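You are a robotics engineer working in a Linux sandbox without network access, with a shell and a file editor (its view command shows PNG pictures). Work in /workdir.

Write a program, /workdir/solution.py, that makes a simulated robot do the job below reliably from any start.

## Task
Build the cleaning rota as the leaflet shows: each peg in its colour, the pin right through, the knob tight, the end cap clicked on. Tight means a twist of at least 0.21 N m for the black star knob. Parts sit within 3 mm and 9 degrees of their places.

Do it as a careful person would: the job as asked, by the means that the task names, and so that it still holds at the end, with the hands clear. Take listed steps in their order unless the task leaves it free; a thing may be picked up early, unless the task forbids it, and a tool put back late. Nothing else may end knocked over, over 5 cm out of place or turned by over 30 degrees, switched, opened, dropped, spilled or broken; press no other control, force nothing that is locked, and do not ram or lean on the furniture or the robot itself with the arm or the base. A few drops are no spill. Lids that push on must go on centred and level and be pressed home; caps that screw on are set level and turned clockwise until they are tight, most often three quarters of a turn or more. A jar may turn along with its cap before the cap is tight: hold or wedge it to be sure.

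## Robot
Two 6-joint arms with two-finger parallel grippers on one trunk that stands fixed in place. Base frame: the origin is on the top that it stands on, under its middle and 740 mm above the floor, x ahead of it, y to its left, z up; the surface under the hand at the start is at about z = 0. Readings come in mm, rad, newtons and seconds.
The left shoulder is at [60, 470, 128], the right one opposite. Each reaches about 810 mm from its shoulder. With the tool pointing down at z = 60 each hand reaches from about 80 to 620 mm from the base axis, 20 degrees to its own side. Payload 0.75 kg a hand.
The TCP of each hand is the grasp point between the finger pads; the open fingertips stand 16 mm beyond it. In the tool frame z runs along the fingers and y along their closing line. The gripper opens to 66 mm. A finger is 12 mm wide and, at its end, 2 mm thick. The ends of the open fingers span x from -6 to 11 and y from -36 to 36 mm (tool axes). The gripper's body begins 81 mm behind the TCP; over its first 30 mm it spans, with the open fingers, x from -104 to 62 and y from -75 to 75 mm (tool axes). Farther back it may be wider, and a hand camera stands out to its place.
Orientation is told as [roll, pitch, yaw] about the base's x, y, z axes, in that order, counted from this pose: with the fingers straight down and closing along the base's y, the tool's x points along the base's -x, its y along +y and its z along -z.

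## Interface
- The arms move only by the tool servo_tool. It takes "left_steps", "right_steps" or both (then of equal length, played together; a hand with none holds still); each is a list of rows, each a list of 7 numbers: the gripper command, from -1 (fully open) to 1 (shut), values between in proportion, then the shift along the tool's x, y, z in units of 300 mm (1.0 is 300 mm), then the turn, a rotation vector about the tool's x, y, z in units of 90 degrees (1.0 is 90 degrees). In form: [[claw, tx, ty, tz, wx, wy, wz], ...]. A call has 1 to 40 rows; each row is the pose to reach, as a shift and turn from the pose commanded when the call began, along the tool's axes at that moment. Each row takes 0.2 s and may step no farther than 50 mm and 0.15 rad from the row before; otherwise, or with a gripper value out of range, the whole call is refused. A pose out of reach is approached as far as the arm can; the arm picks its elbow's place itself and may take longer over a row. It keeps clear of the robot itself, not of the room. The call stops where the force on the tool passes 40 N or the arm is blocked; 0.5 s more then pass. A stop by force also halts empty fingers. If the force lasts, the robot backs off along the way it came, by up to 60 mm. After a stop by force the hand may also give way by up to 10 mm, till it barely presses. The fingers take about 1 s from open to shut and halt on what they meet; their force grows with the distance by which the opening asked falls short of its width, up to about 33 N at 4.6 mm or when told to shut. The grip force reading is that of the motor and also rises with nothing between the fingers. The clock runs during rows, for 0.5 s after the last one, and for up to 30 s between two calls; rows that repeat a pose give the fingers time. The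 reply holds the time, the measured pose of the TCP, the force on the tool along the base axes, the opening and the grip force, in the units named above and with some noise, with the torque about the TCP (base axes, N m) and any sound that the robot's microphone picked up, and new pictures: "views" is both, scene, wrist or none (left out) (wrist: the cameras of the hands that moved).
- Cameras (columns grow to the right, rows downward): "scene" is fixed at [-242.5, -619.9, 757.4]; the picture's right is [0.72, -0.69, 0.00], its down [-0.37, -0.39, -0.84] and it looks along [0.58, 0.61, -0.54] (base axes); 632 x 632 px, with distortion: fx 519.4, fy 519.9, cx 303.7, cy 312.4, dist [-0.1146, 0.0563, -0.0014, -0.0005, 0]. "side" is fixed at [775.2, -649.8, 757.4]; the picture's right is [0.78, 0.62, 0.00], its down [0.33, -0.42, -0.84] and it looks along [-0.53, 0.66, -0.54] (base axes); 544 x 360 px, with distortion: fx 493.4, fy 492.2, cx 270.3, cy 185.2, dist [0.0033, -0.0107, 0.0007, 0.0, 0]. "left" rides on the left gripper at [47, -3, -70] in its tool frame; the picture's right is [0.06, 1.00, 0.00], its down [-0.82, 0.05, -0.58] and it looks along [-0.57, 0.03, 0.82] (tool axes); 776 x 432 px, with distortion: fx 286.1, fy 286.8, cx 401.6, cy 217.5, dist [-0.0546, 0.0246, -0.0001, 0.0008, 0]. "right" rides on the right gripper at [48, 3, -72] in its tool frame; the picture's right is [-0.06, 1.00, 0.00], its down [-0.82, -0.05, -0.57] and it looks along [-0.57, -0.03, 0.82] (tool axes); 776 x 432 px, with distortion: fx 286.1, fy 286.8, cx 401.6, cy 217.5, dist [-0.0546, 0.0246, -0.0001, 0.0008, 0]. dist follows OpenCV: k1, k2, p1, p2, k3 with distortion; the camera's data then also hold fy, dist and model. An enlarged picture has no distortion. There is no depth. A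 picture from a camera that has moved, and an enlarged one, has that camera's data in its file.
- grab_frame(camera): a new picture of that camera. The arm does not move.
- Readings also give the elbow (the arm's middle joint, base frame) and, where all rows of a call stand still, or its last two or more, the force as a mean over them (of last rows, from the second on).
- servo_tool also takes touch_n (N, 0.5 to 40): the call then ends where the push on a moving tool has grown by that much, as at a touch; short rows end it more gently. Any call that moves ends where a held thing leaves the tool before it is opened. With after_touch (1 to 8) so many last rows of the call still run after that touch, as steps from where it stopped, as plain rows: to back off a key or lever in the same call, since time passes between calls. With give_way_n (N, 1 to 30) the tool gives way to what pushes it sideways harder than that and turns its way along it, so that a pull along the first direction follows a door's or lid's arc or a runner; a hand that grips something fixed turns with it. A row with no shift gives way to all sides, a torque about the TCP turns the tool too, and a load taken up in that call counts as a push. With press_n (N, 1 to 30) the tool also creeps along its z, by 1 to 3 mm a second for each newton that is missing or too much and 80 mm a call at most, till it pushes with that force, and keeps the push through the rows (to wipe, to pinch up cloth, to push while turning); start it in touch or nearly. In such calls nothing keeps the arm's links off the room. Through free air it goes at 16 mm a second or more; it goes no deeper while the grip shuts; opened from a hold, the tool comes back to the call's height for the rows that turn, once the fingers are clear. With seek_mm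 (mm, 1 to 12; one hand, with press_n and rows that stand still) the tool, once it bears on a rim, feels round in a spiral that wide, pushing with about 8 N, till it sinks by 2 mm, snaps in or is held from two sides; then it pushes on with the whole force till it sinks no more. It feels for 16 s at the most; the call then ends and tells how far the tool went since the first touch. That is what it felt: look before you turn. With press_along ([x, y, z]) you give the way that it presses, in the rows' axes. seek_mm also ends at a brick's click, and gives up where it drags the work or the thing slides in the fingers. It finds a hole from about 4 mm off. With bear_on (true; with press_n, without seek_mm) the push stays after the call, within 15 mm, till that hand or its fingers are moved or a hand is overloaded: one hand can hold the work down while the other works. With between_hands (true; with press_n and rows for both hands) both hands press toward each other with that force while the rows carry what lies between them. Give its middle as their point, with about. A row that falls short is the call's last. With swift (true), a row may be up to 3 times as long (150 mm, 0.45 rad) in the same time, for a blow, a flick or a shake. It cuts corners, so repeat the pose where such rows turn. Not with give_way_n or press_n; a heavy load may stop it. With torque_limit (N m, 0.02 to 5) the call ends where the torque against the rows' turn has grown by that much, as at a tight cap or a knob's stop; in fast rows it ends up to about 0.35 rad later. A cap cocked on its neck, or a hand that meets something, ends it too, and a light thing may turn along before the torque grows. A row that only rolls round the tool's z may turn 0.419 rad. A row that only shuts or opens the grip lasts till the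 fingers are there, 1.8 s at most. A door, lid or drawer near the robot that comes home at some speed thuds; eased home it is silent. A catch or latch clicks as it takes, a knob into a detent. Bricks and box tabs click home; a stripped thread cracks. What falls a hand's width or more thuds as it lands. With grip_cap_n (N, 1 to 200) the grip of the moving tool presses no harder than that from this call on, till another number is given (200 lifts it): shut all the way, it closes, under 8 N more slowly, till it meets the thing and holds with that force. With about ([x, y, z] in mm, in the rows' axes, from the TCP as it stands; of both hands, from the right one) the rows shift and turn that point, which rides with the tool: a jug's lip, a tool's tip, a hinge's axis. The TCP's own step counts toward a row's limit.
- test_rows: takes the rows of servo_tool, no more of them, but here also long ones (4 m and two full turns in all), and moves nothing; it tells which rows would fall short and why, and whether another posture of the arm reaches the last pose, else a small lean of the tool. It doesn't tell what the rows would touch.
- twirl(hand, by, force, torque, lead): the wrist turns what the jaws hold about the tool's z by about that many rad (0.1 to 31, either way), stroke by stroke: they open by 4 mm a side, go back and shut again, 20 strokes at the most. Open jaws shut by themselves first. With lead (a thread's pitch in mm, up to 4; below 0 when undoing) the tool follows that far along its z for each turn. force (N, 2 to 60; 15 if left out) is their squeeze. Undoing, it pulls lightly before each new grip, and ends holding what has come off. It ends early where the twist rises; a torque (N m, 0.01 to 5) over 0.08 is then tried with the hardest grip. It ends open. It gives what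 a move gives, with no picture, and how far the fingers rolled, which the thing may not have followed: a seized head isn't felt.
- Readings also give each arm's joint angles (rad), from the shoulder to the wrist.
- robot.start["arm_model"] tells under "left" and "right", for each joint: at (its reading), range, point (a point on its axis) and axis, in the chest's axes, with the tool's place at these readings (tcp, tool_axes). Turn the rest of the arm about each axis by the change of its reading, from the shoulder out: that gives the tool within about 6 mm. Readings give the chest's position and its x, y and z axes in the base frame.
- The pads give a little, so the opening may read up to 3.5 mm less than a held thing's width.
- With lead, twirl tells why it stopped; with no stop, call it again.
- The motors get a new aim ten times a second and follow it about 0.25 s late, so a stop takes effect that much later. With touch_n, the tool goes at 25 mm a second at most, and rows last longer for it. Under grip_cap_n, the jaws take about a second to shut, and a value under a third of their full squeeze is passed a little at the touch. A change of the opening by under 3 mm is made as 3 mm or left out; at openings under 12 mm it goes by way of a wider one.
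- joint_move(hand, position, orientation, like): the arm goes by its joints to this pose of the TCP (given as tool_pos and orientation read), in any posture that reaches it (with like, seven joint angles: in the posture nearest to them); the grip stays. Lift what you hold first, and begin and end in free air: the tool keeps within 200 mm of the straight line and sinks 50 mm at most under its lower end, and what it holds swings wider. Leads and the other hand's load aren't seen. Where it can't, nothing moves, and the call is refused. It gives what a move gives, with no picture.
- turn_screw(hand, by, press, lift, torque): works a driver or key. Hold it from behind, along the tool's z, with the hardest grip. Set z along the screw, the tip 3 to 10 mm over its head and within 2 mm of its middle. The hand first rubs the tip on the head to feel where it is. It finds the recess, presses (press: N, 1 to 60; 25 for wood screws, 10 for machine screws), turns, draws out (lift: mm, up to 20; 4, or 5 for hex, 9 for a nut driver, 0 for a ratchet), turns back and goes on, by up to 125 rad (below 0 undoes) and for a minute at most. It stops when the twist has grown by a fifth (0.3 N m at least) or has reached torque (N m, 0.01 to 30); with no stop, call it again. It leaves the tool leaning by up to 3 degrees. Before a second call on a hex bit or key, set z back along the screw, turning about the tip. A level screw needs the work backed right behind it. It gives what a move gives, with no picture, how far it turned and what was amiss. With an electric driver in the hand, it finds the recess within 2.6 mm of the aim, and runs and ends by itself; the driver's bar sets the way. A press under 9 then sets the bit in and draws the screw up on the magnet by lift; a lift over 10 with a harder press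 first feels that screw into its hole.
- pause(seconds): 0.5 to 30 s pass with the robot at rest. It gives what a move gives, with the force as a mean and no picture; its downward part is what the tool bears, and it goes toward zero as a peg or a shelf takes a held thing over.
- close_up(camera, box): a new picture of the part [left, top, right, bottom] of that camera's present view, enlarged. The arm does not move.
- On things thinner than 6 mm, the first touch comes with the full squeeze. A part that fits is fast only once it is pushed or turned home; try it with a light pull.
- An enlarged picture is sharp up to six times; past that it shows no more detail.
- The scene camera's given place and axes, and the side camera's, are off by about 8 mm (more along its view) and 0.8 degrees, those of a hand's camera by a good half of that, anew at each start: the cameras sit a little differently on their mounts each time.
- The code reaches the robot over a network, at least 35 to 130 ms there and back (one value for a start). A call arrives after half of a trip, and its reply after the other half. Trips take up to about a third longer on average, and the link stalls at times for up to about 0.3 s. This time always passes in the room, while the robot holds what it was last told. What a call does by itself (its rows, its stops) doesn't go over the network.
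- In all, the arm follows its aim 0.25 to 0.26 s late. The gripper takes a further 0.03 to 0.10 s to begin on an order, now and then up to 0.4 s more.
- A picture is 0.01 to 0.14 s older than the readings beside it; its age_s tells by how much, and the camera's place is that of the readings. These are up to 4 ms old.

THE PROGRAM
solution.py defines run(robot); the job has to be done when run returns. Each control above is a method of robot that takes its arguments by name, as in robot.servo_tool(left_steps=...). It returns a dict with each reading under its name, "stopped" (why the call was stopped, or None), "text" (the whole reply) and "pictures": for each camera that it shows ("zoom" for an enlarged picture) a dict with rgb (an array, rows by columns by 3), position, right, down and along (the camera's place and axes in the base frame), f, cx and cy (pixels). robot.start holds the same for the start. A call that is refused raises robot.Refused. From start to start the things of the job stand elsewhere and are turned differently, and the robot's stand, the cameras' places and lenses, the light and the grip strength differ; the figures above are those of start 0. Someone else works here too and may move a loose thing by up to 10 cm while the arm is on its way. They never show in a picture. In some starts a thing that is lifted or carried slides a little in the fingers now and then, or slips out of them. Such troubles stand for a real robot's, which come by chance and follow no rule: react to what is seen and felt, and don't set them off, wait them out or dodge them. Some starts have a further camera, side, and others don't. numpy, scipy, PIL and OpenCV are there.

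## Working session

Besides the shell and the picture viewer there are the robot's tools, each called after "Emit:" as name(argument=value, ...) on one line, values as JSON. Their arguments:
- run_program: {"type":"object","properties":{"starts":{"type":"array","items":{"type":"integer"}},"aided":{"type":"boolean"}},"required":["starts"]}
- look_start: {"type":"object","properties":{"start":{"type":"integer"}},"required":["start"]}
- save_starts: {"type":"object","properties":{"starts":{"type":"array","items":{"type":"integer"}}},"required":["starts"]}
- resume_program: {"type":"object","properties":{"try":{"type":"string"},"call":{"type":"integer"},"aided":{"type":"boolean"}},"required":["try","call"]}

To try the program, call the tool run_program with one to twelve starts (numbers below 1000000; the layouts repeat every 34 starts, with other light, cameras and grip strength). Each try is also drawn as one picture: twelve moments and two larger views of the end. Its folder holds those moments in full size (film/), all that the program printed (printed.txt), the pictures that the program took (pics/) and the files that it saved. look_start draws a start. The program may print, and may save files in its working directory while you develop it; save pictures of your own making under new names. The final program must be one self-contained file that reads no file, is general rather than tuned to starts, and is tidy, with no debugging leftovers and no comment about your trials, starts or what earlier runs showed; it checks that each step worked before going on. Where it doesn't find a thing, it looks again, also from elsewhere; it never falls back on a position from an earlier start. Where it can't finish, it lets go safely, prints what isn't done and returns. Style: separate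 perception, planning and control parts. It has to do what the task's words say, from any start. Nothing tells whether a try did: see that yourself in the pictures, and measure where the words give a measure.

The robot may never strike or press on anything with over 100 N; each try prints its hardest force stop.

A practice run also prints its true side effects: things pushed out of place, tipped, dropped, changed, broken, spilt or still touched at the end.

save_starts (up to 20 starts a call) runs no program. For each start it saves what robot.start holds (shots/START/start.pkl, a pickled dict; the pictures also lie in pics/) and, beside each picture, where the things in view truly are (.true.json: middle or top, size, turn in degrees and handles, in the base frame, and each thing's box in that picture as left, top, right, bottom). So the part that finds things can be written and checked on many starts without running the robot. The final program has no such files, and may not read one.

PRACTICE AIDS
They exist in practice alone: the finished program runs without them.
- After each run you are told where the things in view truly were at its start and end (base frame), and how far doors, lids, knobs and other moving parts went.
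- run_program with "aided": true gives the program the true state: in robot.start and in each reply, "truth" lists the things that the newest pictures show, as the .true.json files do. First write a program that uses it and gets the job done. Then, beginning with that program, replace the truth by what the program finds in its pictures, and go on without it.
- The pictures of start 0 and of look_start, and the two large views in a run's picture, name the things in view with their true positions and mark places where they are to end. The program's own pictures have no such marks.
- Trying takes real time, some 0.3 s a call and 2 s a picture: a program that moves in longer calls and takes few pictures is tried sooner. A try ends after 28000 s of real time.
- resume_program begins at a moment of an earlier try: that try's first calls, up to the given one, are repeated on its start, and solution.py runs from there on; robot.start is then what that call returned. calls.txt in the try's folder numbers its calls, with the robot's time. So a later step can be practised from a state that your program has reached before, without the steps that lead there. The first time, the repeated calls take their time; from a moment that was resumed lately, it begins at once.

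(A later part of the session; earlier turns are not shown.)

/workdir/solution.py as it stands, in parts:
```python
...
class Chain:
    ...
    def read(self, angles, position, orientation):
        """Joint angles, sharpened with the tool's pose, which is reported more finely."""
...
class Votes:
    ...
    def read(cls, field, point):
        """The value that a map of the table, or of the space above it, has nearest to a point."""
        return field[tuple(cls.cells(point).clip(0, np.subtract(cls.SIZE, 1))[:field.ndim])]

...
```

```bash
cd /workdir/dev; python3 ev.py $(cd ../runs; ls -d 053*) | grep -vE "^==|END" | cut -c1-190; python3 final.py; cd ..; grep -nE "DEV|TRACE|truth|open\(|pickle|RESUME|STATE" solution.py; sed -n 1,200p solution.py
```

```text
50 spacer L0 di po | 156 pin L-87> | 175 pin L53 wh wh gr re bl bl ye or pu co | 588 knob L0 T T T | 709 cap L0 snap | 752 plate L0
50 spacer L0 di po | 168 pin R-87> | 190 pin L53 wh gr re bl bl ye or | 507 purple L53> pu co co | 645 knob L0 T T T | 774 cap L0 snap | 818 plate L15
50 spacer L0 di po B152 | 178 pin R120> | 204 pin L53 wh gr re bl bl | 432 yellow L87> | 450 yellow L53> ye or pu co | 622 knob L0 T T T | 745 cap L0 snap | 787 plate L0
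50 spacer L0 di po | 156 pin L53 wh | 226 green R87> | 248 green L53> gr re bl bl ye or pu co | 614 knob L0 T T T | 742 cap L0 snap | 785 plate L0
50 spacer L0 di po | 158 pin R-87> | 178 pin L53 wh wh
   268 [l z58 w20] disc(1) 0 0 0 -2 0
271 green L-15 re bl bl ye or pu | 562 collar L37 | 595 knob L15
   650 [l z100 w27] board(1) -1 3 0 1 0; disc(1) -1 3 0 1 0 T T T
715 cap L0 snap | 755 plate L28
52 spacer R28 di po | 170 pin R53 wh wh
   268 [l z65 w19] disc(1) 1 0 0 2 0
278 green R0> gr | 339 red R53> re | 403 blue R-87> | 422 blue L53> bl bl ye or or pu pu co | 728 knob L15 B752 B768
   814 [l z99 w28] board(1) -2 3 0 0 0
   824 [l z101 w28] disc(1) -2 3 0 -1 0
   844 [l z101 w27] board(1) -3 2 0 -2 0; disc(1) -3 2 0 -2 0 T T T
887 cap L0 snap | 934 plate L45
50 spacer L28 di po | 158 pin R-87> | 179 pin L53 wh wh gr gr | 334 red R53> re | 395 blue R87> | 413 blue R53> bl bl ye or | 618 purple R53> pu | 688 collar L37 | 720 knob L0
   776 [l z99 w28] board(1) -1 3 0 0 0
   806 [l z100 w29] disc(1) -3 3 0 0 0 T T T
841 cap L0 snap | 881 plate L37 B904 B916 B928 B941 B957 B978
once: []
long: []
2135 lines []
"""Builds the cleaning rota as its leaflet shows."""

import contextlib
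import dataclasses
import functools
import itertools

import cv2
import numpy as np
from scipy import ndimage
from scipy.spatial import ConvexHull
from scipy.spatial.transform import Rotation


class Setback(Exception):
    """A step did not go as it should."""


# A picture that shows too little can also make a computation fail.
TROUBLES = (Setback, ArithmeticError, IndexError, ValueError, cv2.error)


# ======================================================================================
# Geometry and kinematics (lengths in mm, angles in rad, poses as 4 x 4 matrices)
# ======================================================================================

UP = np.array([0.0, 0.0, 1.0])
TOOL_DOWN = np.diag([-1.0, 1.0, -1.0])


def unit(v):
    v = np.asarray(v, float)
    return v / np.maximum(length(v)[..., None], 1e-12)


def length(v):
    return np.sqrt(np.einsum("...i,...i", v, v))


def heading(v):
    return np.arctan2(v[..., 1], v[..., 0])


def rot(axis, angle):
    """Rotation matrices about a coordinate axis (0, 1 or 2)."""
    angle = np.asarray(angle, float)
    i, j = (axis + 1) % 3, (axis + 2) % 3
    m = np.zeros(angle.shape + (3, 3))
    m[..., axis, axis] = 1
    m[..., i, i] = m[..., j, j] = np.cos(angle)
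    m[..., j, i] = np.sin(angle)
    m[..., i, j] = -m[..., j, i]
    return m


def rot_of(vector):
    return cv2.Rodrigues(np.asarray(vector, float))[0]


def vector_of(rotation):
    return Rotation.from_matrix(rotation).as_rotvec()


def angle_of(cosine):
    return np.arccos(np.clip(cosine, -1, 1))


def pose(position=(0, 0, 0), rotation=np.eye(3)):
    position, rotation = np.asarray(position, float), np.asarray(rotation, float)
    m = np.zeros(np.broadcast_shapes(position.shape[:-1], rotation.shape[:-2]) + (4, 4))
    m[..., :3, :3], m[..., :3, 3], m[..., 3, 3] = rotation, position, 1
    return m


def inverse(p):
    back = np.swapaxes(p[..., :3, :3], -1, -2)
    return pose(-(back @ p[..., :3, 3:])[..., 0], back)


def trued(p):
    """The pose without the rounding errors that pile up in products."""
    return pose(p[:3, 3], rot_of(vector_of(p[:3, :3])))


def apply(p, points):
    return np.asarray(points, float) @ p[:3, :3].T + p[:3, 3]


def shifted(p, shift):
    return pose(p[..., :3, 3] + shift, p[..., :3, :3])


def turned(p, rotation, about):
    """Pose p after a rotation about a point, both given in p's parent frame."""
    return pose(about - rotation @ about, rotation) @ p


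class Chain:
    """Closed-form kinematics of one arm: waist, shoulder, elbow and a spherical wrist."""

    JOINTS = [0, 1, 3, 4, 5, 6]

    def __init__(self, model, chest):
        at, limits, point, axis = (np.array(model[key])[self.JOINTS]
                                   for key in ("at", "range", "point", "axis"))
        upper, fore, hand = point[2] - point[1], point[4] - point[2], model["tcp"] - point[4]
        self.sign = np.sign([axis[0, 2], 1, 1, axis[3] @ fore, 1, axis[5] @ hand])
        self.low, self.high = np.sort(limits * self.sign[:, None]).T
        self.shoulder = point[1] + np.round(chest)
        self.upper, self.fore, self.hand = length(upper), length(fore), length(hand)
        self.bend = np.arctan2(upper @ np.cross(axis[1], UP), upper[2]) - at[1]

    def skeleton(self, q):
        """Elbow, wrist, the six joint axes and the tool's pose."""
        q = np.moveaxis(np.asarray(q, float), -1, 0)
        waist = rot(2, q[0])
        elbow = self.shoulder + self.upper * (waist @ rot(1, q[1] + self.bend))[..., 2]
        fore = waist @ rot(1, q[1] + q[2] - np.pi / 2) @ rot(0, q[3])
        wrist = elbow + self.fore * fore[..., 0]
        tool = fore @ rot(1, q[4] + np.pi / 2) @ rot(2, q[5])
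        axes = np.stack([waist[..., 2], waist[..., 1], waist[..., 1],
                         fore[..., 0], fore[..., 1], tool[..., 2]], -2)
        return elbow, wrist, axes, pose(wrist + self.hand * tool[..., 2], tool)

    def forward(self, q):
        return self.skeleton(q)[3]

    def stretch(self, q):
        """The distance from shoulder to wrist, as a share of the greatest."""
        return abs(self.upper + self.fore * np.exp(1j * (q[..., 2] - self.bend))) / (self.upper + self.fore)

    def jacobian(self, q, point=(0, 0, 0)):
        """Shift of a point of the tool (rows 0-2) and turn of the tool (rows 3-5) per joint."""
        elbow, wrist, axes, tool = self.skeleton(q)
        pivots = np.array([self.shoulder, self.shoulder, elbow, wrist, wrist, wrist])
        return np.vstack([np.cross(axes, apply(tool, point) - pivots).T, axes.T])

    def load(self, q):
        """Rough torque of the arm's own weight about each joint, in N m."""
        elbow, wrist, axes, tool = self.skeleton(q)
        hand = wrist + 100 * tool[..., :3, 2] - 15 * tool[..., :3, 0]
        at_wrist = 0.96 * (hand - wrist)
        at_elbow = at_wrist + 1.42 * (wrist - elbow)
        at_shoulder = at_elbow + 2.25 * (elbow - self.shoulder)
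        moments = np.stack([at_shoulder] * 2 + [at_elbow] + [at_wrist] * 3, -2)
        return 9.81e-3 * (np.cross(moments, -UP) * axes).sum(-1)

    def solve(self, tool):
        """Joint angles with the elbow up and the wrist bent forward; NaN where out of reach."""
        reach = tool[..., :3, 3] - self.hand * tool[..., :3, 2] - self.shoulder
        far = length(reach)
        with np.errstate(invalid="ignore"):
            lift = np.arccos((self.upper ** 2 + far ** 2 - self.fore ** 2) / (2 * self.upper * far))
            drop = np.arccos((self.fore ** 2 + far ** 2 - self.upper ** 2) / (2 * self.fore * far))
        waist, slope = heading(reach), np.arccos(reach[..., 2] / far)
        fore = rot(2, waist) @ rot(1, slope + drop - np.pi / 2)
        m = np.swapaxes(fore, -1, -2) @ tool[..., :3, :3]
        shoulder = slope - lift - self.bend
        return np.stack([waist, shoulder, slope + drop - shoulder,
                         np.arctan2(m[..., 1, 2], -m[..., 2, 2]),
                         angle_of(m[..., 0, 2]),
                         np.arctan2(m[..., 0, 1], -m[..., 0, 0])], -1)

    def read(self, angles, position, orientation):
        """Joint angles, sharpened with the tool's pose, which is reported more finely."""
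        q = np.array(angles)[self.JOINTS] * self.sign
        tool = self.forward(q)
        rotation = Rotation.from_euler("xyz", orientation).as_matrix() @ TOOL_DOWN
        miss = np.r_[position - tool[:3, 3], vector_of(rotation @ tool[:3, :3].T), np.zeros(6)]
        noise = np.repeat([0.12, 7e-4, 6e-4, 6e-4], 3)
        rows = np.vstack([self.jacobian(q), np.eye(6)]) / noise[:, None]
        return q + np.linalg.lstsq(rows, miss / noise, rcond=None)[0]


# ======================================================================================
# The kit: shapes in their built attitude, with the origin at the foot of the axis
# ======================================================================================

class Solid:
    """A convex piece of a shape. Only painted pieces are looked for in pictures."""

    def __init__(self, corners, paint=None):
        self.hull, self.paint = ConvexHull(corners), paint
        self.corners = self.hull.points[self.hull.vertices]
        self.planes = np.unique(self.hull.equations.round(5), axis=0).T.astype(np.float32)

    def beyond(self, points):
        return points @ self.planes[:3] + self.planes[3]

    def hides(self, eye, points, margin):
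        """Whether the piece, grown by the margin, lies between the eye and each point."""
        here, there = self.beyond(points) - margin, self.beyond(eye) - margin
        crossing = here / (here - there + 1e-9)
        return (np.where(here >= there, crossing, 0).max(1, initial=0)
                < np.where(here < there, crossing, 1).min(1, initial=1))

    def skin(self, spacing):
        """Points all over the surface."""
        points = []
        for face in self.hull.points[self.hull.simplices]:
```

```bash
cd /workdir; wc -l solution.py; python3 -c "import ast;ast.parse(open('solution.py').read())"; grep -n -i -E "truth|trace|DEV|open\(" solution.py | head
```

```text
2134 solution.py
```

Emit:
run_program(starts=[3420,3422,3423,3425,3426,3429,3411])

```text
start 3420: the program ran to its end; ended at 1203 s after 821 calls; force stops 0; side effects: none; picture: runs/054_start3420/film.png
truly, at the start (base frame, mm): rota board middle [321.0, 376.0, 55.0], turned -89.0 degrees; flat spacer middle [320.0, -76.0, 4.0], turned -67.0 degrees; rota disc middle [210.0, 653.0, 14.0], turned 31.0 degrees; red room peg middle [280.0, 128.0, 10.0], turned 76.0 degrees; orange room peg middle [369.0, 118.0, 26.0], turned -90.0 degrees; yellow room peg middle [336.0, 217.0, 20.0], turned -66.0 degrees; green room peg middle [269.0, -25.0, 20.0], turned -103.0 degrees; blue room peg middle [369.0, 72.0, 26.0], turned -90.0 degrees; purple room peg middle [321.0, 118.0, 26.0], turned -90.0 degrees; black room peg middle [369.0, 164.0, 26.0], turned -90.0 degrees; white room peg middle [248.0, 45.0, 20.0], turned 15.0 degrees; red pointer middle [378.0, 612.0, 4.0], turned 27.0 degrees; lock pin middle [526.0, 10.0, 7.0], turned 29.0 degrees; tall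 collar middle [531.0, 134.0, 10.0], turned 147.0 degrees; title plate middle [430.0, 129.0, 31.0], turned -94.0 degrees; black star knob middle [178.0, 92.0, 8.0], turned 28.0 degrees
truly, at the end (base frame, mm): rota board middle [320.0, 376.0, 55.0], turned -89.0 degrees; flat spacer middle [311.0, 376.0, 22.0], turned -168.0 degrees; rota disc middle [310.0, 376.0, 40.0], turned -89.0 degrees; red room peg middle [363.0, 355.0, 41.0], turned 17.0 degrees; orange room peg middle [332.0, 323.0, 41.0], turned -85.0 degrees; yellow room peg middle [288.0, 322.0, 41.0], turned -25.0 degrees; green room peg middle [257.0, 353.0, 41.0], turned -10.0 degrees; blue room peg middle [256.0, 397.0, 41.0], turned -102.0 degrees; purple room peg middle [287.0, 429.0, 41.0], turned -67.0 degrees; black room peg middle [331.0, 429.0, 41.0], turned -24.0 degrees; white room peg middle [363.0, 398.0, 41.0], turned 80.0 degrees; red pointer middle [285.0, 376.0, 58.0], turned -90.0 degrees; lock pin middle [277.0, 375.0, 48.0], turned -35.0 degrees; tall collar middle [310.0, 376.0, 72.0], turned -44.0 degrees; title plate middle [432.0, 379.0, 41.0], turned -89.0 degrees; black star knob middle [310.0, 376.0, 89.0], turned 82.0 degrees
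The rota is built.

start 3422: the program ran to its end; ended at 1405 s after 929 calls; force stops 0; side effects: none; picture: runs/054_start3422/film.png
truly, at the start (base frame, mm): rota board middle [314.0, 160.0, 55.0], turned -78.0 degrees; flat spacer middle [183.0, -13.0, 4.0], turned -86.0 degrees; rota disc middle [336.0, 445.0, 14.0], turned 165.0 degrees; red room peg middle [325.0, -144.0, 26.0], turned -96.0 degrees; orange room peg middle [377.0, -103.0, 26.0], turned -96.0 degrees; yellow room peg middle [261.0, -24.0, 20.0], turned -12.0 degrees; green room peg middle [165.0, -175.0, 20.0], turned -119.0 degrees; blue room peg middle [372.0, -149.0, 26.0], turned -96.0 degrees; purple room peg middle [267.0, -81.0, 20.0], turned 29.0 degrees; black room peg middle [382.0, -58.0, 26.0], turned -96.0 degrees; white room peg middle [482.0, -244.0, 20.0], turned 2.0 degrees; red pointer middle [552.0, 503.0, 4.0], turned -13.0 degrees; lock pin middle [586.0, -89.0, 7.0], turned 165.0 degrees; tall collar middle [434.0, -36.0, 10.0], turned -55.0 degrees; title plate middle [503.0, 10.0, 31.0], turned -89.0 degrees; black star knob middle [87.0, -141.0, 8.0], turned -159.0 degrees
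truly, at the end (base frame, mm): rota board middle [312.0, 162.0, 55.0], turned -78.0 degrees; flat spacer middle [301.0, 160.0, 22.0], turned -26.0 degrees; rota disc middle [303.0, 160.0, 40.0], turned -78.0 degrees; red room peg middle [359.0, 150.0, 41.0], turned -10.0 degrees; orange room peg middle [335.0, 113.0, 41.0], turned -44.0 degrees; yellow room peg middle [292.0, 103.0, 41.0], turned -33.0 degrees; green room peg middle [255.0, 127.0, 41.0], turned -160.0 degrees; blue room peg middle [246.0, 171.0, 41.0], turned -52.0 degrees; purple room peg middle [270.0, 207.0, 41.0], turned -16.0 degrees; black room peg middle [313.0, 216.0, 41.0], turned 151.0 degrees; white room peg middle [350.0, 193.0, 41.0], turned 102.0 degrees; red pointer middle [278.0, 155.0, 58.0], turned -79.0 degrees; lock pin middle [270.0, 153.0, 48.0], turned 177.0 degrees; tall collar middle [302.0, 160.0, 72.0], turned -148.0 degrees; title plate middle [422.0, 185.0, 41.0], turned -78.0 degrees; black star knob middle [302.0, 160.0, 89.0], turned 124.0 degrees
The rota is built.

start 3423: the program ran to its end; ended at 1325 s after 890 calls; force stops 1, the hardest at 44 N; side effects: none; picture: runs/054_start3423/film.png
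truly, at the start (base frame, mm): rota board middle [301.0, 359.0, 55.0], turned -90.0 degrees; flat spacer middle [144.0, -15.0, 4.0], turned -21.0 degrees; rota disc middle [223.0, 643.0, 14.0], turned 110.0 degrees; red room peg middle [220.0, 172.0, 20.0], turned -53.0 degrees; orange room peg middle [377.0, 128.0, 26.0], turned -93.0 degrees; yellow room peg middle [271.0, 107.0, 20.0], turned 63.0 degrees; green room peg middle [227.0, 50.0, 20.0], turned 17.0 degrees; blue room peg middle [374.0, 82.0, 26.0], turned -93.0 degrees; purple room peg middle [329.0, 131.0, 26.0], turned -93.0 degrees; black room peg middle [379.0, 174.0, 26.0], turned -93.0 degrees; white room peg middle [371.0, 36.0, 26.0], turned -93.0 degrees; red pointer middle [401.0, 605.0, 4.0], turned 50.0 degrees; lock pin middle [545.0, -33.0, 7.0], turned -23.0 degrees; tall collar middle [576.0, 193.0, 10.0], turned 108.0 degrees; title plate middle [440.0, 120.0, 31.0], turned -89.0 degrees; black star knob middle [130.0, 185.0, 8.0], turned 99.0 degrees
truly, at the end (base frame, mm): rota board middle [297.0, 360.0, 55.0], turned -91.0 degrees; flat spacer middle [286.0, 361.0, 22.0], turned 42.0 degrees; rota disc middle [287.0, 360.0, 40.0], turned -92.0 degrees; red room peg middle [340.0, 337.0, 41.0], turned -29.0 degrees; orange room peg middle [308.0, 306.0, 41.0], turned -98.0 degrees; yellow room peg middle [264.0, 308.0, 41.0], turned 54.0 degrees; green room peg middle [234.0, 340.0, 41.0], turned -55.0 degrees; blue room peg middle [235.0, 384.0, 41.0], turned -106.0 degrees; purple room peg middle [267.0, 414.0, 41.0], turned -89.0 degrees; black room peg middle [311.0, 413.0, 41.0], turned -86.0 degrees; white room peg middle [341.0, 381.0, 41.0], turned -57.0 degrees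; red pointer middle [262.0, 360.0, 58.0], turned -91.0 degrees; lock pin middle [253.0, 361.0, 48.0], turned 145.0 degrees; tall collar middle [288.0, 360.0, 72.0], turned -97.0 degrees; title plate middle [409.0, 360.0, 41.0], turned -91.0 degrees; black star knob middle [287.0, 361.0, 89.0], turned 94.0 degrees
disc: stopped in row 2 (left hand): the force on the tool passed its limit at 44 N (the readings are from after the stop); the commanded pose is now the measured one
The rota is built.

start 3425: the program ran to its end; ended at 1138 s after 811 calls; force stops 0; side effects: none; picture: runs/054_start3425/film.png
truly, at the start (base frame, mm): rota board middle [346.0, 383.0, 55.0], turned -84.0 degrees; flat spacer middle [133.0, 41.0, 4.0], turned 136.0 degrees; rota disc middle [148.0, 661.0, 14.0], turned 28.0 degrees; red room peg middle [321.0, 72.0, 26.0], turned -90.0 degrees; orange room peg middle [369.0, 118.0, 26.0], turned -90.0 degrees; yellow room peg middle [269.0, 181.0, 11.0], turned 89.0 degrees; green room peg middle [321.0, -72.0, 20.0], turned -30.0 degrees; blue room peg middle [369.0, 72.0, 26.0], turned -90.0 degrees; purple room peg middle [321.0, 118.0, 26.0], turned -90.0 degrees; black room peg middle [398.0, 226.0, 20.0], turned 54.0 degrees; white room peg middle [369.0, 26.0, 26.0], turned -90.0 degrees; red pointer middle [422.0, 583.0, 4.0], turned -161.0 degrees; lock pin middle [547.0, 79.0, 7.0], turned 118.0 degrees; tall collar middle [506.0, 133.0, 10.0], turned -100.0 degrees; title plate middle [457.0, 156.0, 31.0], turned -86.0 degrees; black star knob middle [232.0, 38.0, 8.0], turned -116.0 degrees
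truly, at the end (base frame, mm): rota board middle [343.0, 384.0, 55.0], turned -84.0 degrees; flat spacer middle [333.0, 382.0, 22.0], turned -170.0 degrees; rota disc middle [333.0, 383.0, 40.0], turned -84.0 degrees; red room peg middle [389.0, 366.0, 41.0], turned -33.0 degrees; orange room peg middle [361.0, 332.0, 41.0], turned -95.0 degrees; yellow room peg middle [317.0, 328.0, 41.0], turned 55.0 degrees; green room peg middle [282.0, 356.0, 41.0], turned 157.0 degrees; blue room peg middle [278.0, 400.0, 41.0], turned -91.0 degrees; purple room peg middle [306.0, 434.0, 41.0], turned -75.0 degrees; black room peg middle [350.0, 438.0, 41.0], turned 118.0 degrees; white room peg middle [385.0, 410.0, 41.0], turned -20.0 degrees; red pointer middle [309.0, 380.0, 58.0], turned -85.0 degrees; lock pin middle [300.0, 380.0, 48.0], turned -88.0 degrees; tall collar middle [334.0, 383.0, 72.0], turned -49.0 degrees; title plate middle [455.0, 396.0, 41.0], turned -84.0 degrees; black star knob middle [333.0, 383.0, 89.0], turned -111.0 degrees
The rota is built.

start 3426: the program ran to its end; ended at 1317 s after 917 calls; force stops 0; side effects: none; picture: runs/054_start3426/film.png
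truly, at the start (base frame, mm): rota board middle [280.0, 195.0, 55.0], turned 59.0 degrees; flat spacer middle [70.0, -140.0, 4.0], turned 5.0 degrees; rota disc middle [305.0, 489.0, 14.0], turned 35.0 degrees; red room peg middle [162.0, -89.0, 20.0], turned -164.0 degrees; orange room peg middle [375.0, -72.0, 26.0], turned -92.0 degrees; yellow room peg middle [329.0, -25.0, 26.0], turned -92.0 degrees; green room peg middle [244.0, -163.0, 20.0], turned -105.0 degrees; blue room peg middle [373.0, -118.0, 26.0], turned -92.0 degrees; purple room peg middle [249.0, -20.0, 20.0], turned 132.0 degrees; black room peg middle [377.0, -26.0, 26.0], turned -92.0 degrees; white room peg middle [371.0, -164.0, 26.0], turned -92.0 degrees; red pointer middle [454.0, 489.0, 4.0], turned -169.0 degrees; lock pin middle [402.0, -253.0, 7.0], turned -138.0 degrees; tall collar middle [598.0, -75.0, 10.0], turned -84.0 degrees; title plate middle [443.0, -73.0, 31.0], turned -87.0 degrees; black star knob middle [229.0, -105.0, 8.0], turned -28.0 degrees
truly, at the end (base frame, mm): rota board middle [278.0, 198.0, 55.0], turned 59.0 degrees; flat spacer middle [287.0, 192.0, 22.0], turned -112.0 degrees; rota disc middle [286.0, 193.0, 40.0], turned 60.0 degrees; red room peg middle [251.0, 239.0, 41.0], turned -48.0 degrees; orange room peg middle [294.0, 250.0, 41.0], turned -124.0 degrees; yellow room peg middle [332.0, 228.0, 41.0], turned -34.0 degrees; green room peg middle [344.0, 185.0, 41.0], turned 18.0 degrees; blue room peg middle [321.0, 147.0, 41.0], turned -70.0 degrees; purple room peg middle [278.0, 136.0, 41.0], turned 133.0 degrees; black room peg middle [240.0, 158.0, 41.0], turned -24.0 degrees; white room peg middle [229.0, 201.0, 41.0], turned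 -38.0 degrees; red pointer middle [308.0, 180.0, 58.0], turned 59.0 degrees; lock pin middle [315.0, 176.0, 48.0], turned -103.0 degrees; tall collar middle [287.0, 193.0, 72.0], turned 120.0 degrees; title plate middle [181.0, 256.0, 41.0], turned 60.0 degrees; black star knob middle [287.0, 193.0, 89.0], turned 160.0 degrees
The rota is built.

start 3429: the program ran to its end; ended at 1387 s after 921 calls; force stops 0; side effects: none; picture: runs/054_start3429/film.png
truly, at the start (base frame, mm): rota board middle [335.0, 244.0, 55.0], turned 99.0 degrees; flat spacer middle [164.0, 7.0, 4.0], turned -179.0 degrees; rota disc middle [300.0, 501.0, 14.0], turned 130.0 degrees; red room peg middle [242.0, -77.0, 20.0], turned -163.0 degrees; orange room peg middle [369.0, -32.0, 26.0], turned -90.0 degrees; yellow room peg middle [216.0, 47.0, 20.0], turned 89.0 degrees; green room peg middle [298.0, -185.0, 20.0], turned -80.0 degrees; blue room peg middle [369.0, -78.0, 26.0], turned -90.0 degrees; purple room peg middle [269.0, -29.0, 10.0], turned 85.0 degrees; black room peg middle [319.0, 72.0, 20.0], turned -75.0 degrees; white room peg middle [352.0, -203.0, 20.0], turned 71.0 degrees; red pointer middle [485.0, 463.0, 4.0], turned -100.0 degrees; lock pin middle [506.0, -84.0, 7.0], turned 72.0 degrees; tall collar middle [259.0, -208.0, 10.0], turned 172.0 degrees; title plate middle [475.0, 33.0, 31.0], turned -87.0 degrees; black star knob middle [241.0, -135.0, 8.0], turned -94.0 degrees
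truly, at the end (base frame, mm): rota board middle [334.0, 247.0, 55.0], turned 98.0 degrees; flat spacer middle [344.0, 248.0, 22.0], turned -132.0 degrees; rota disc middle [343.0, 249.0, 40.0], turned 97.0 degrees; red room peg middle [288.0, 264.0, 41.0], turned -60.0 degrees; orange room peg middle [314.0, 299.0, 41.0], turned 116.0 degrees; yellow room peg middle [358.0, 305.0, 41.0], turned 97.0 degrees; green room peg middle [393.0, 278.0, 41.0], turned 86.0 degrees; blue room peg middle [399.0, 234.0, 41.0], turned 45.0 degrees; purple room peg middle [372.0, 199.0, 41.0], turned 78.0 degrees; black room peg middle [329.0, 193.0, 41.0], turned -80.0 degrees; white room peg middle [293.0, 220.0, 41.0], turned -20.0 degrees; red pointer middle [368.0, 252.0, 58.0], turned 98.0 degrees; lock pin middle [376.0, 253.0, 48.0], turned -93.0 degrees; tall collar middle [343.0, 249.0, 72.0], turned 44.0 degrees; title plate middle [221.0, 233.0, 41.0], turned 97.0 degrees; black star knob middle [344.0, 248.0, 89.0], turned 49.0 degrees
The rota is built.

start 3411: the program ran to its end; ended at 1160 s after 796 calls; force stops 0; side effects: none; picture: runs/054_start3411/film.png
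truly, at the start (base frame, mm): rota board middle [311.0, 345.0, 55.0], turned -92.0 degrees; flat spacer middle [213.0, 130.0, 4.0], turned 37.0 degrees; rota disc middle [183.0, 649.0, 14.0], turned -109.0 degrees; red room peg middle [321.0, 72.0, 26.0], turned -90.0 degrees; orange room peg middle [369.0, 118.0, 26.0], turned -90.0 degrees; yellow room peg middle [265.0, 157.0, 20.0], turned -86.0 degrees; green room peg middle [230.0, 13.0, 20.0], turned -169.0 degrees; blue room peg middle [369.0, 72.0, 26.0], turned -90.0 degrees; purple room peg middle [321.0, 118.0, 26.0], turned -90.0 degrees; black room peg middle [369.0, 164.0, 26.0], turned -90.0 degrees; white room peg middle [387.0, -78.0, 20.0], turned 69.0 degrees; red pointer middle [547.0, 631.0, 4.0], turned -82.0 degrees; lock pin middle [595.0, 75.0, 7.0], turned -153.0 degrees; tall collar middle [69.0, 242.0, 10.0], turned 176.0 degrees; title plate middle [460.0, 129.0, 31.0], turned -87.0 degrees; black star knob middle [154.0, 117.0, 8.0], turned 160.0 degrees
truly, at the end (base frame, mm): rota board middle [308.0, 346.0, 55.0], turned -92.0 degrees; flat spacer middle [298.0, 346.0, 22.0], turned 137.0 degrees; rota disc middle [299.0, 347.0, 40.0], turned -92.0 degrees; red room peg middle [351.0, 323.0, 41.0], turned -70.0 degrees; orange room peg middle [319.0, 293.0, 41.0], turned -93.0 degrees; yellow room peg middle [275.0, 294.0, 41.0], turned -111.0 degrees; green room peg middle [245.0, 327.0, 41.0], turned 141.0 degrees; blue room peg middle [246.0, 371.0, 41.0], turned -95.0 degrees; purple room peg middle [279.0, 401.0, 41.0], turned -17.0 degrees; black room peg middle [322.0, 399.0, 41.0], turned -25.0 degrees; white room peg middle [354.0, 367.0, 41.0], turned 158.0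 degrees; red pointer middle [274.0, 347.0, 58.0], turned -92.0 degrees; lock pin middle [265.0, 348.0, 48.0], turned -103.0 degrees; tall collar middle [299.0, 346.0, 72.0], turned -69.0 degrees; title plate middle [421.0, 344.0, 41.0], turned -92.0 degrees; black star knob middle [298.0, 347.0, 89.0], turned -144.0 degrees
The rota is built.
```

View /workdir/runs/054_start3423/film.png

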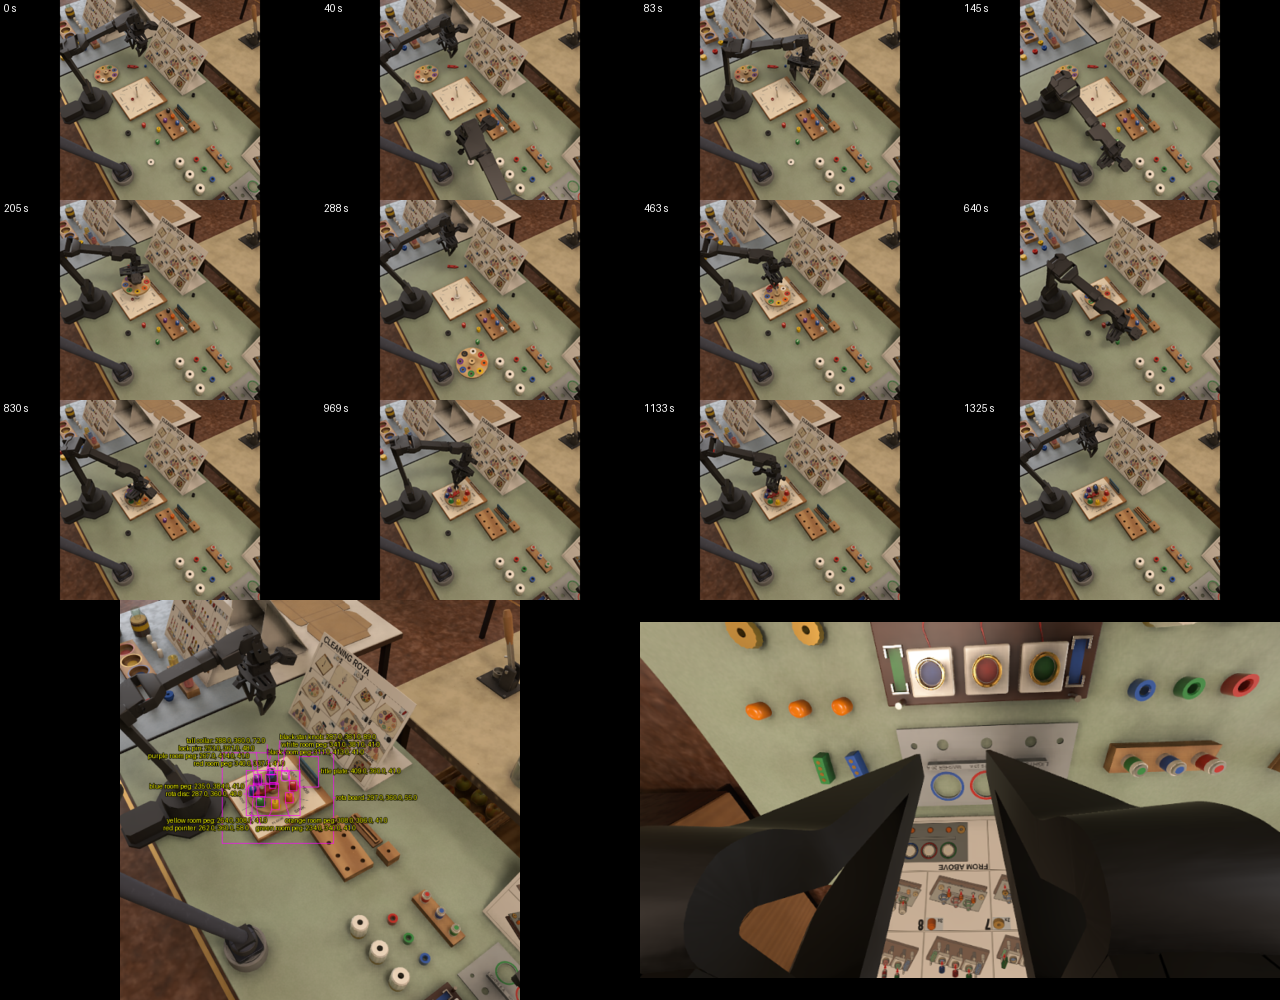

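```bash
cd /workdir; ls runs | tail -9; ls runs/054_start3423 runs/054_start3423/film; for d in runs/054_*; do echo $d; cat $d/printed.txt; done
```

```text
053_start3416
053_start3419
054_start3411
054_start3420
054_start3422
054_start3423
054_start3425
054_start3426
054_start3429
runs/054_start3423:
calls.txt
film
film.png
pics
printed.txt
solution.py

runs/054_start3423/film:
00_0s.png
01_40s.png
02_83s.png
03_145s.png
04_205s.png
05_288s.png
06_463s.png
07_640s.png
08_830s.png
09_969s.png
10_1133s.png
11_1325s.png
runs/054_start3411
The rota is built.
runs/054_start3420
The rota is built.
runs/054_start3422
The rota is built.
runs/054_start3423
disc: stopped in row 2 (left hand): the force on the tool passed its limit at 44 N (the readings are from after the stop); the commanded pose is now the measured one
The rota is built.
runs/054_start3425
The rota is built.
runs/054_start3426
The rota is built.
runs/054_start3429
The rota is built.
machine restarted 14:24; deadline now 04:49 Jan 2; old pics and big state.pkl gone
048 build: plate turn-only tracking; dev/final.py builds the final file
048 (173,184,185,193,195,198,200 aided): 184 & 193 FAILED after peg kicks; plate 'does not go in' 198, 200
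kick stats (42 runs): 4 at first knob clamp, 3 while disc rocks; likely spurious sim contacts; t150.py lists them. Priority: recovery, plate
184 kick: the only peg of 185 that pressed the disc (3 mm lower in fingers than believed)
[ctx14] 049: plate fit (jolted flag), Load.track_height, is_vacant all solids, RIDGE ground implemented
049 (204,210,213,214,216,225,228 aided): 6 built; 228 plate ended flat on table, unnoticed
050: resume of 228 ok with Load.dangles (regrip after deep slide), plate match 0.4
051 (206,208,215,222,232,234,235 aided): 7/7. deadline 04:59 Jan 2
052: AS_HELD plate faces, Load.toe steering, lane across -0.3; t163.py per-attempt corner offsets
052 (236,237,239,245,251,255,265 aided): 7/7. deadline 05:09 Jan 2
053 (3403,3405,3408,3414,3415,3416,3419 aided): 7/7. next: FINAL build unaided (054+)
```

```bash
cd /workdir; grep -n -i -E "stop|limit" runs/054_start3423/calls.txt | cut -c1-220 | head -20; sed -n 1,3p runs/054_start3423/calls.txt | cut -c1-250; ls runs/054_start3423/pics | wc -l; ls runs/054_start3423/pics | tail -12; grep -n -i "snap" runs/054_*/calls.txt | cut -c1-200
```

```text
1 1.9 s servo_tool
2 4.4 s servo_tool
3 5.1 s servo_tool
496
925_left.json
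925_left.png
926_zoom.json
926_zoom.png
936_left.json
936_left.png
939_left.json
939_left.png
942_left.json
942_left.png
945_left.json
945_left.png
```

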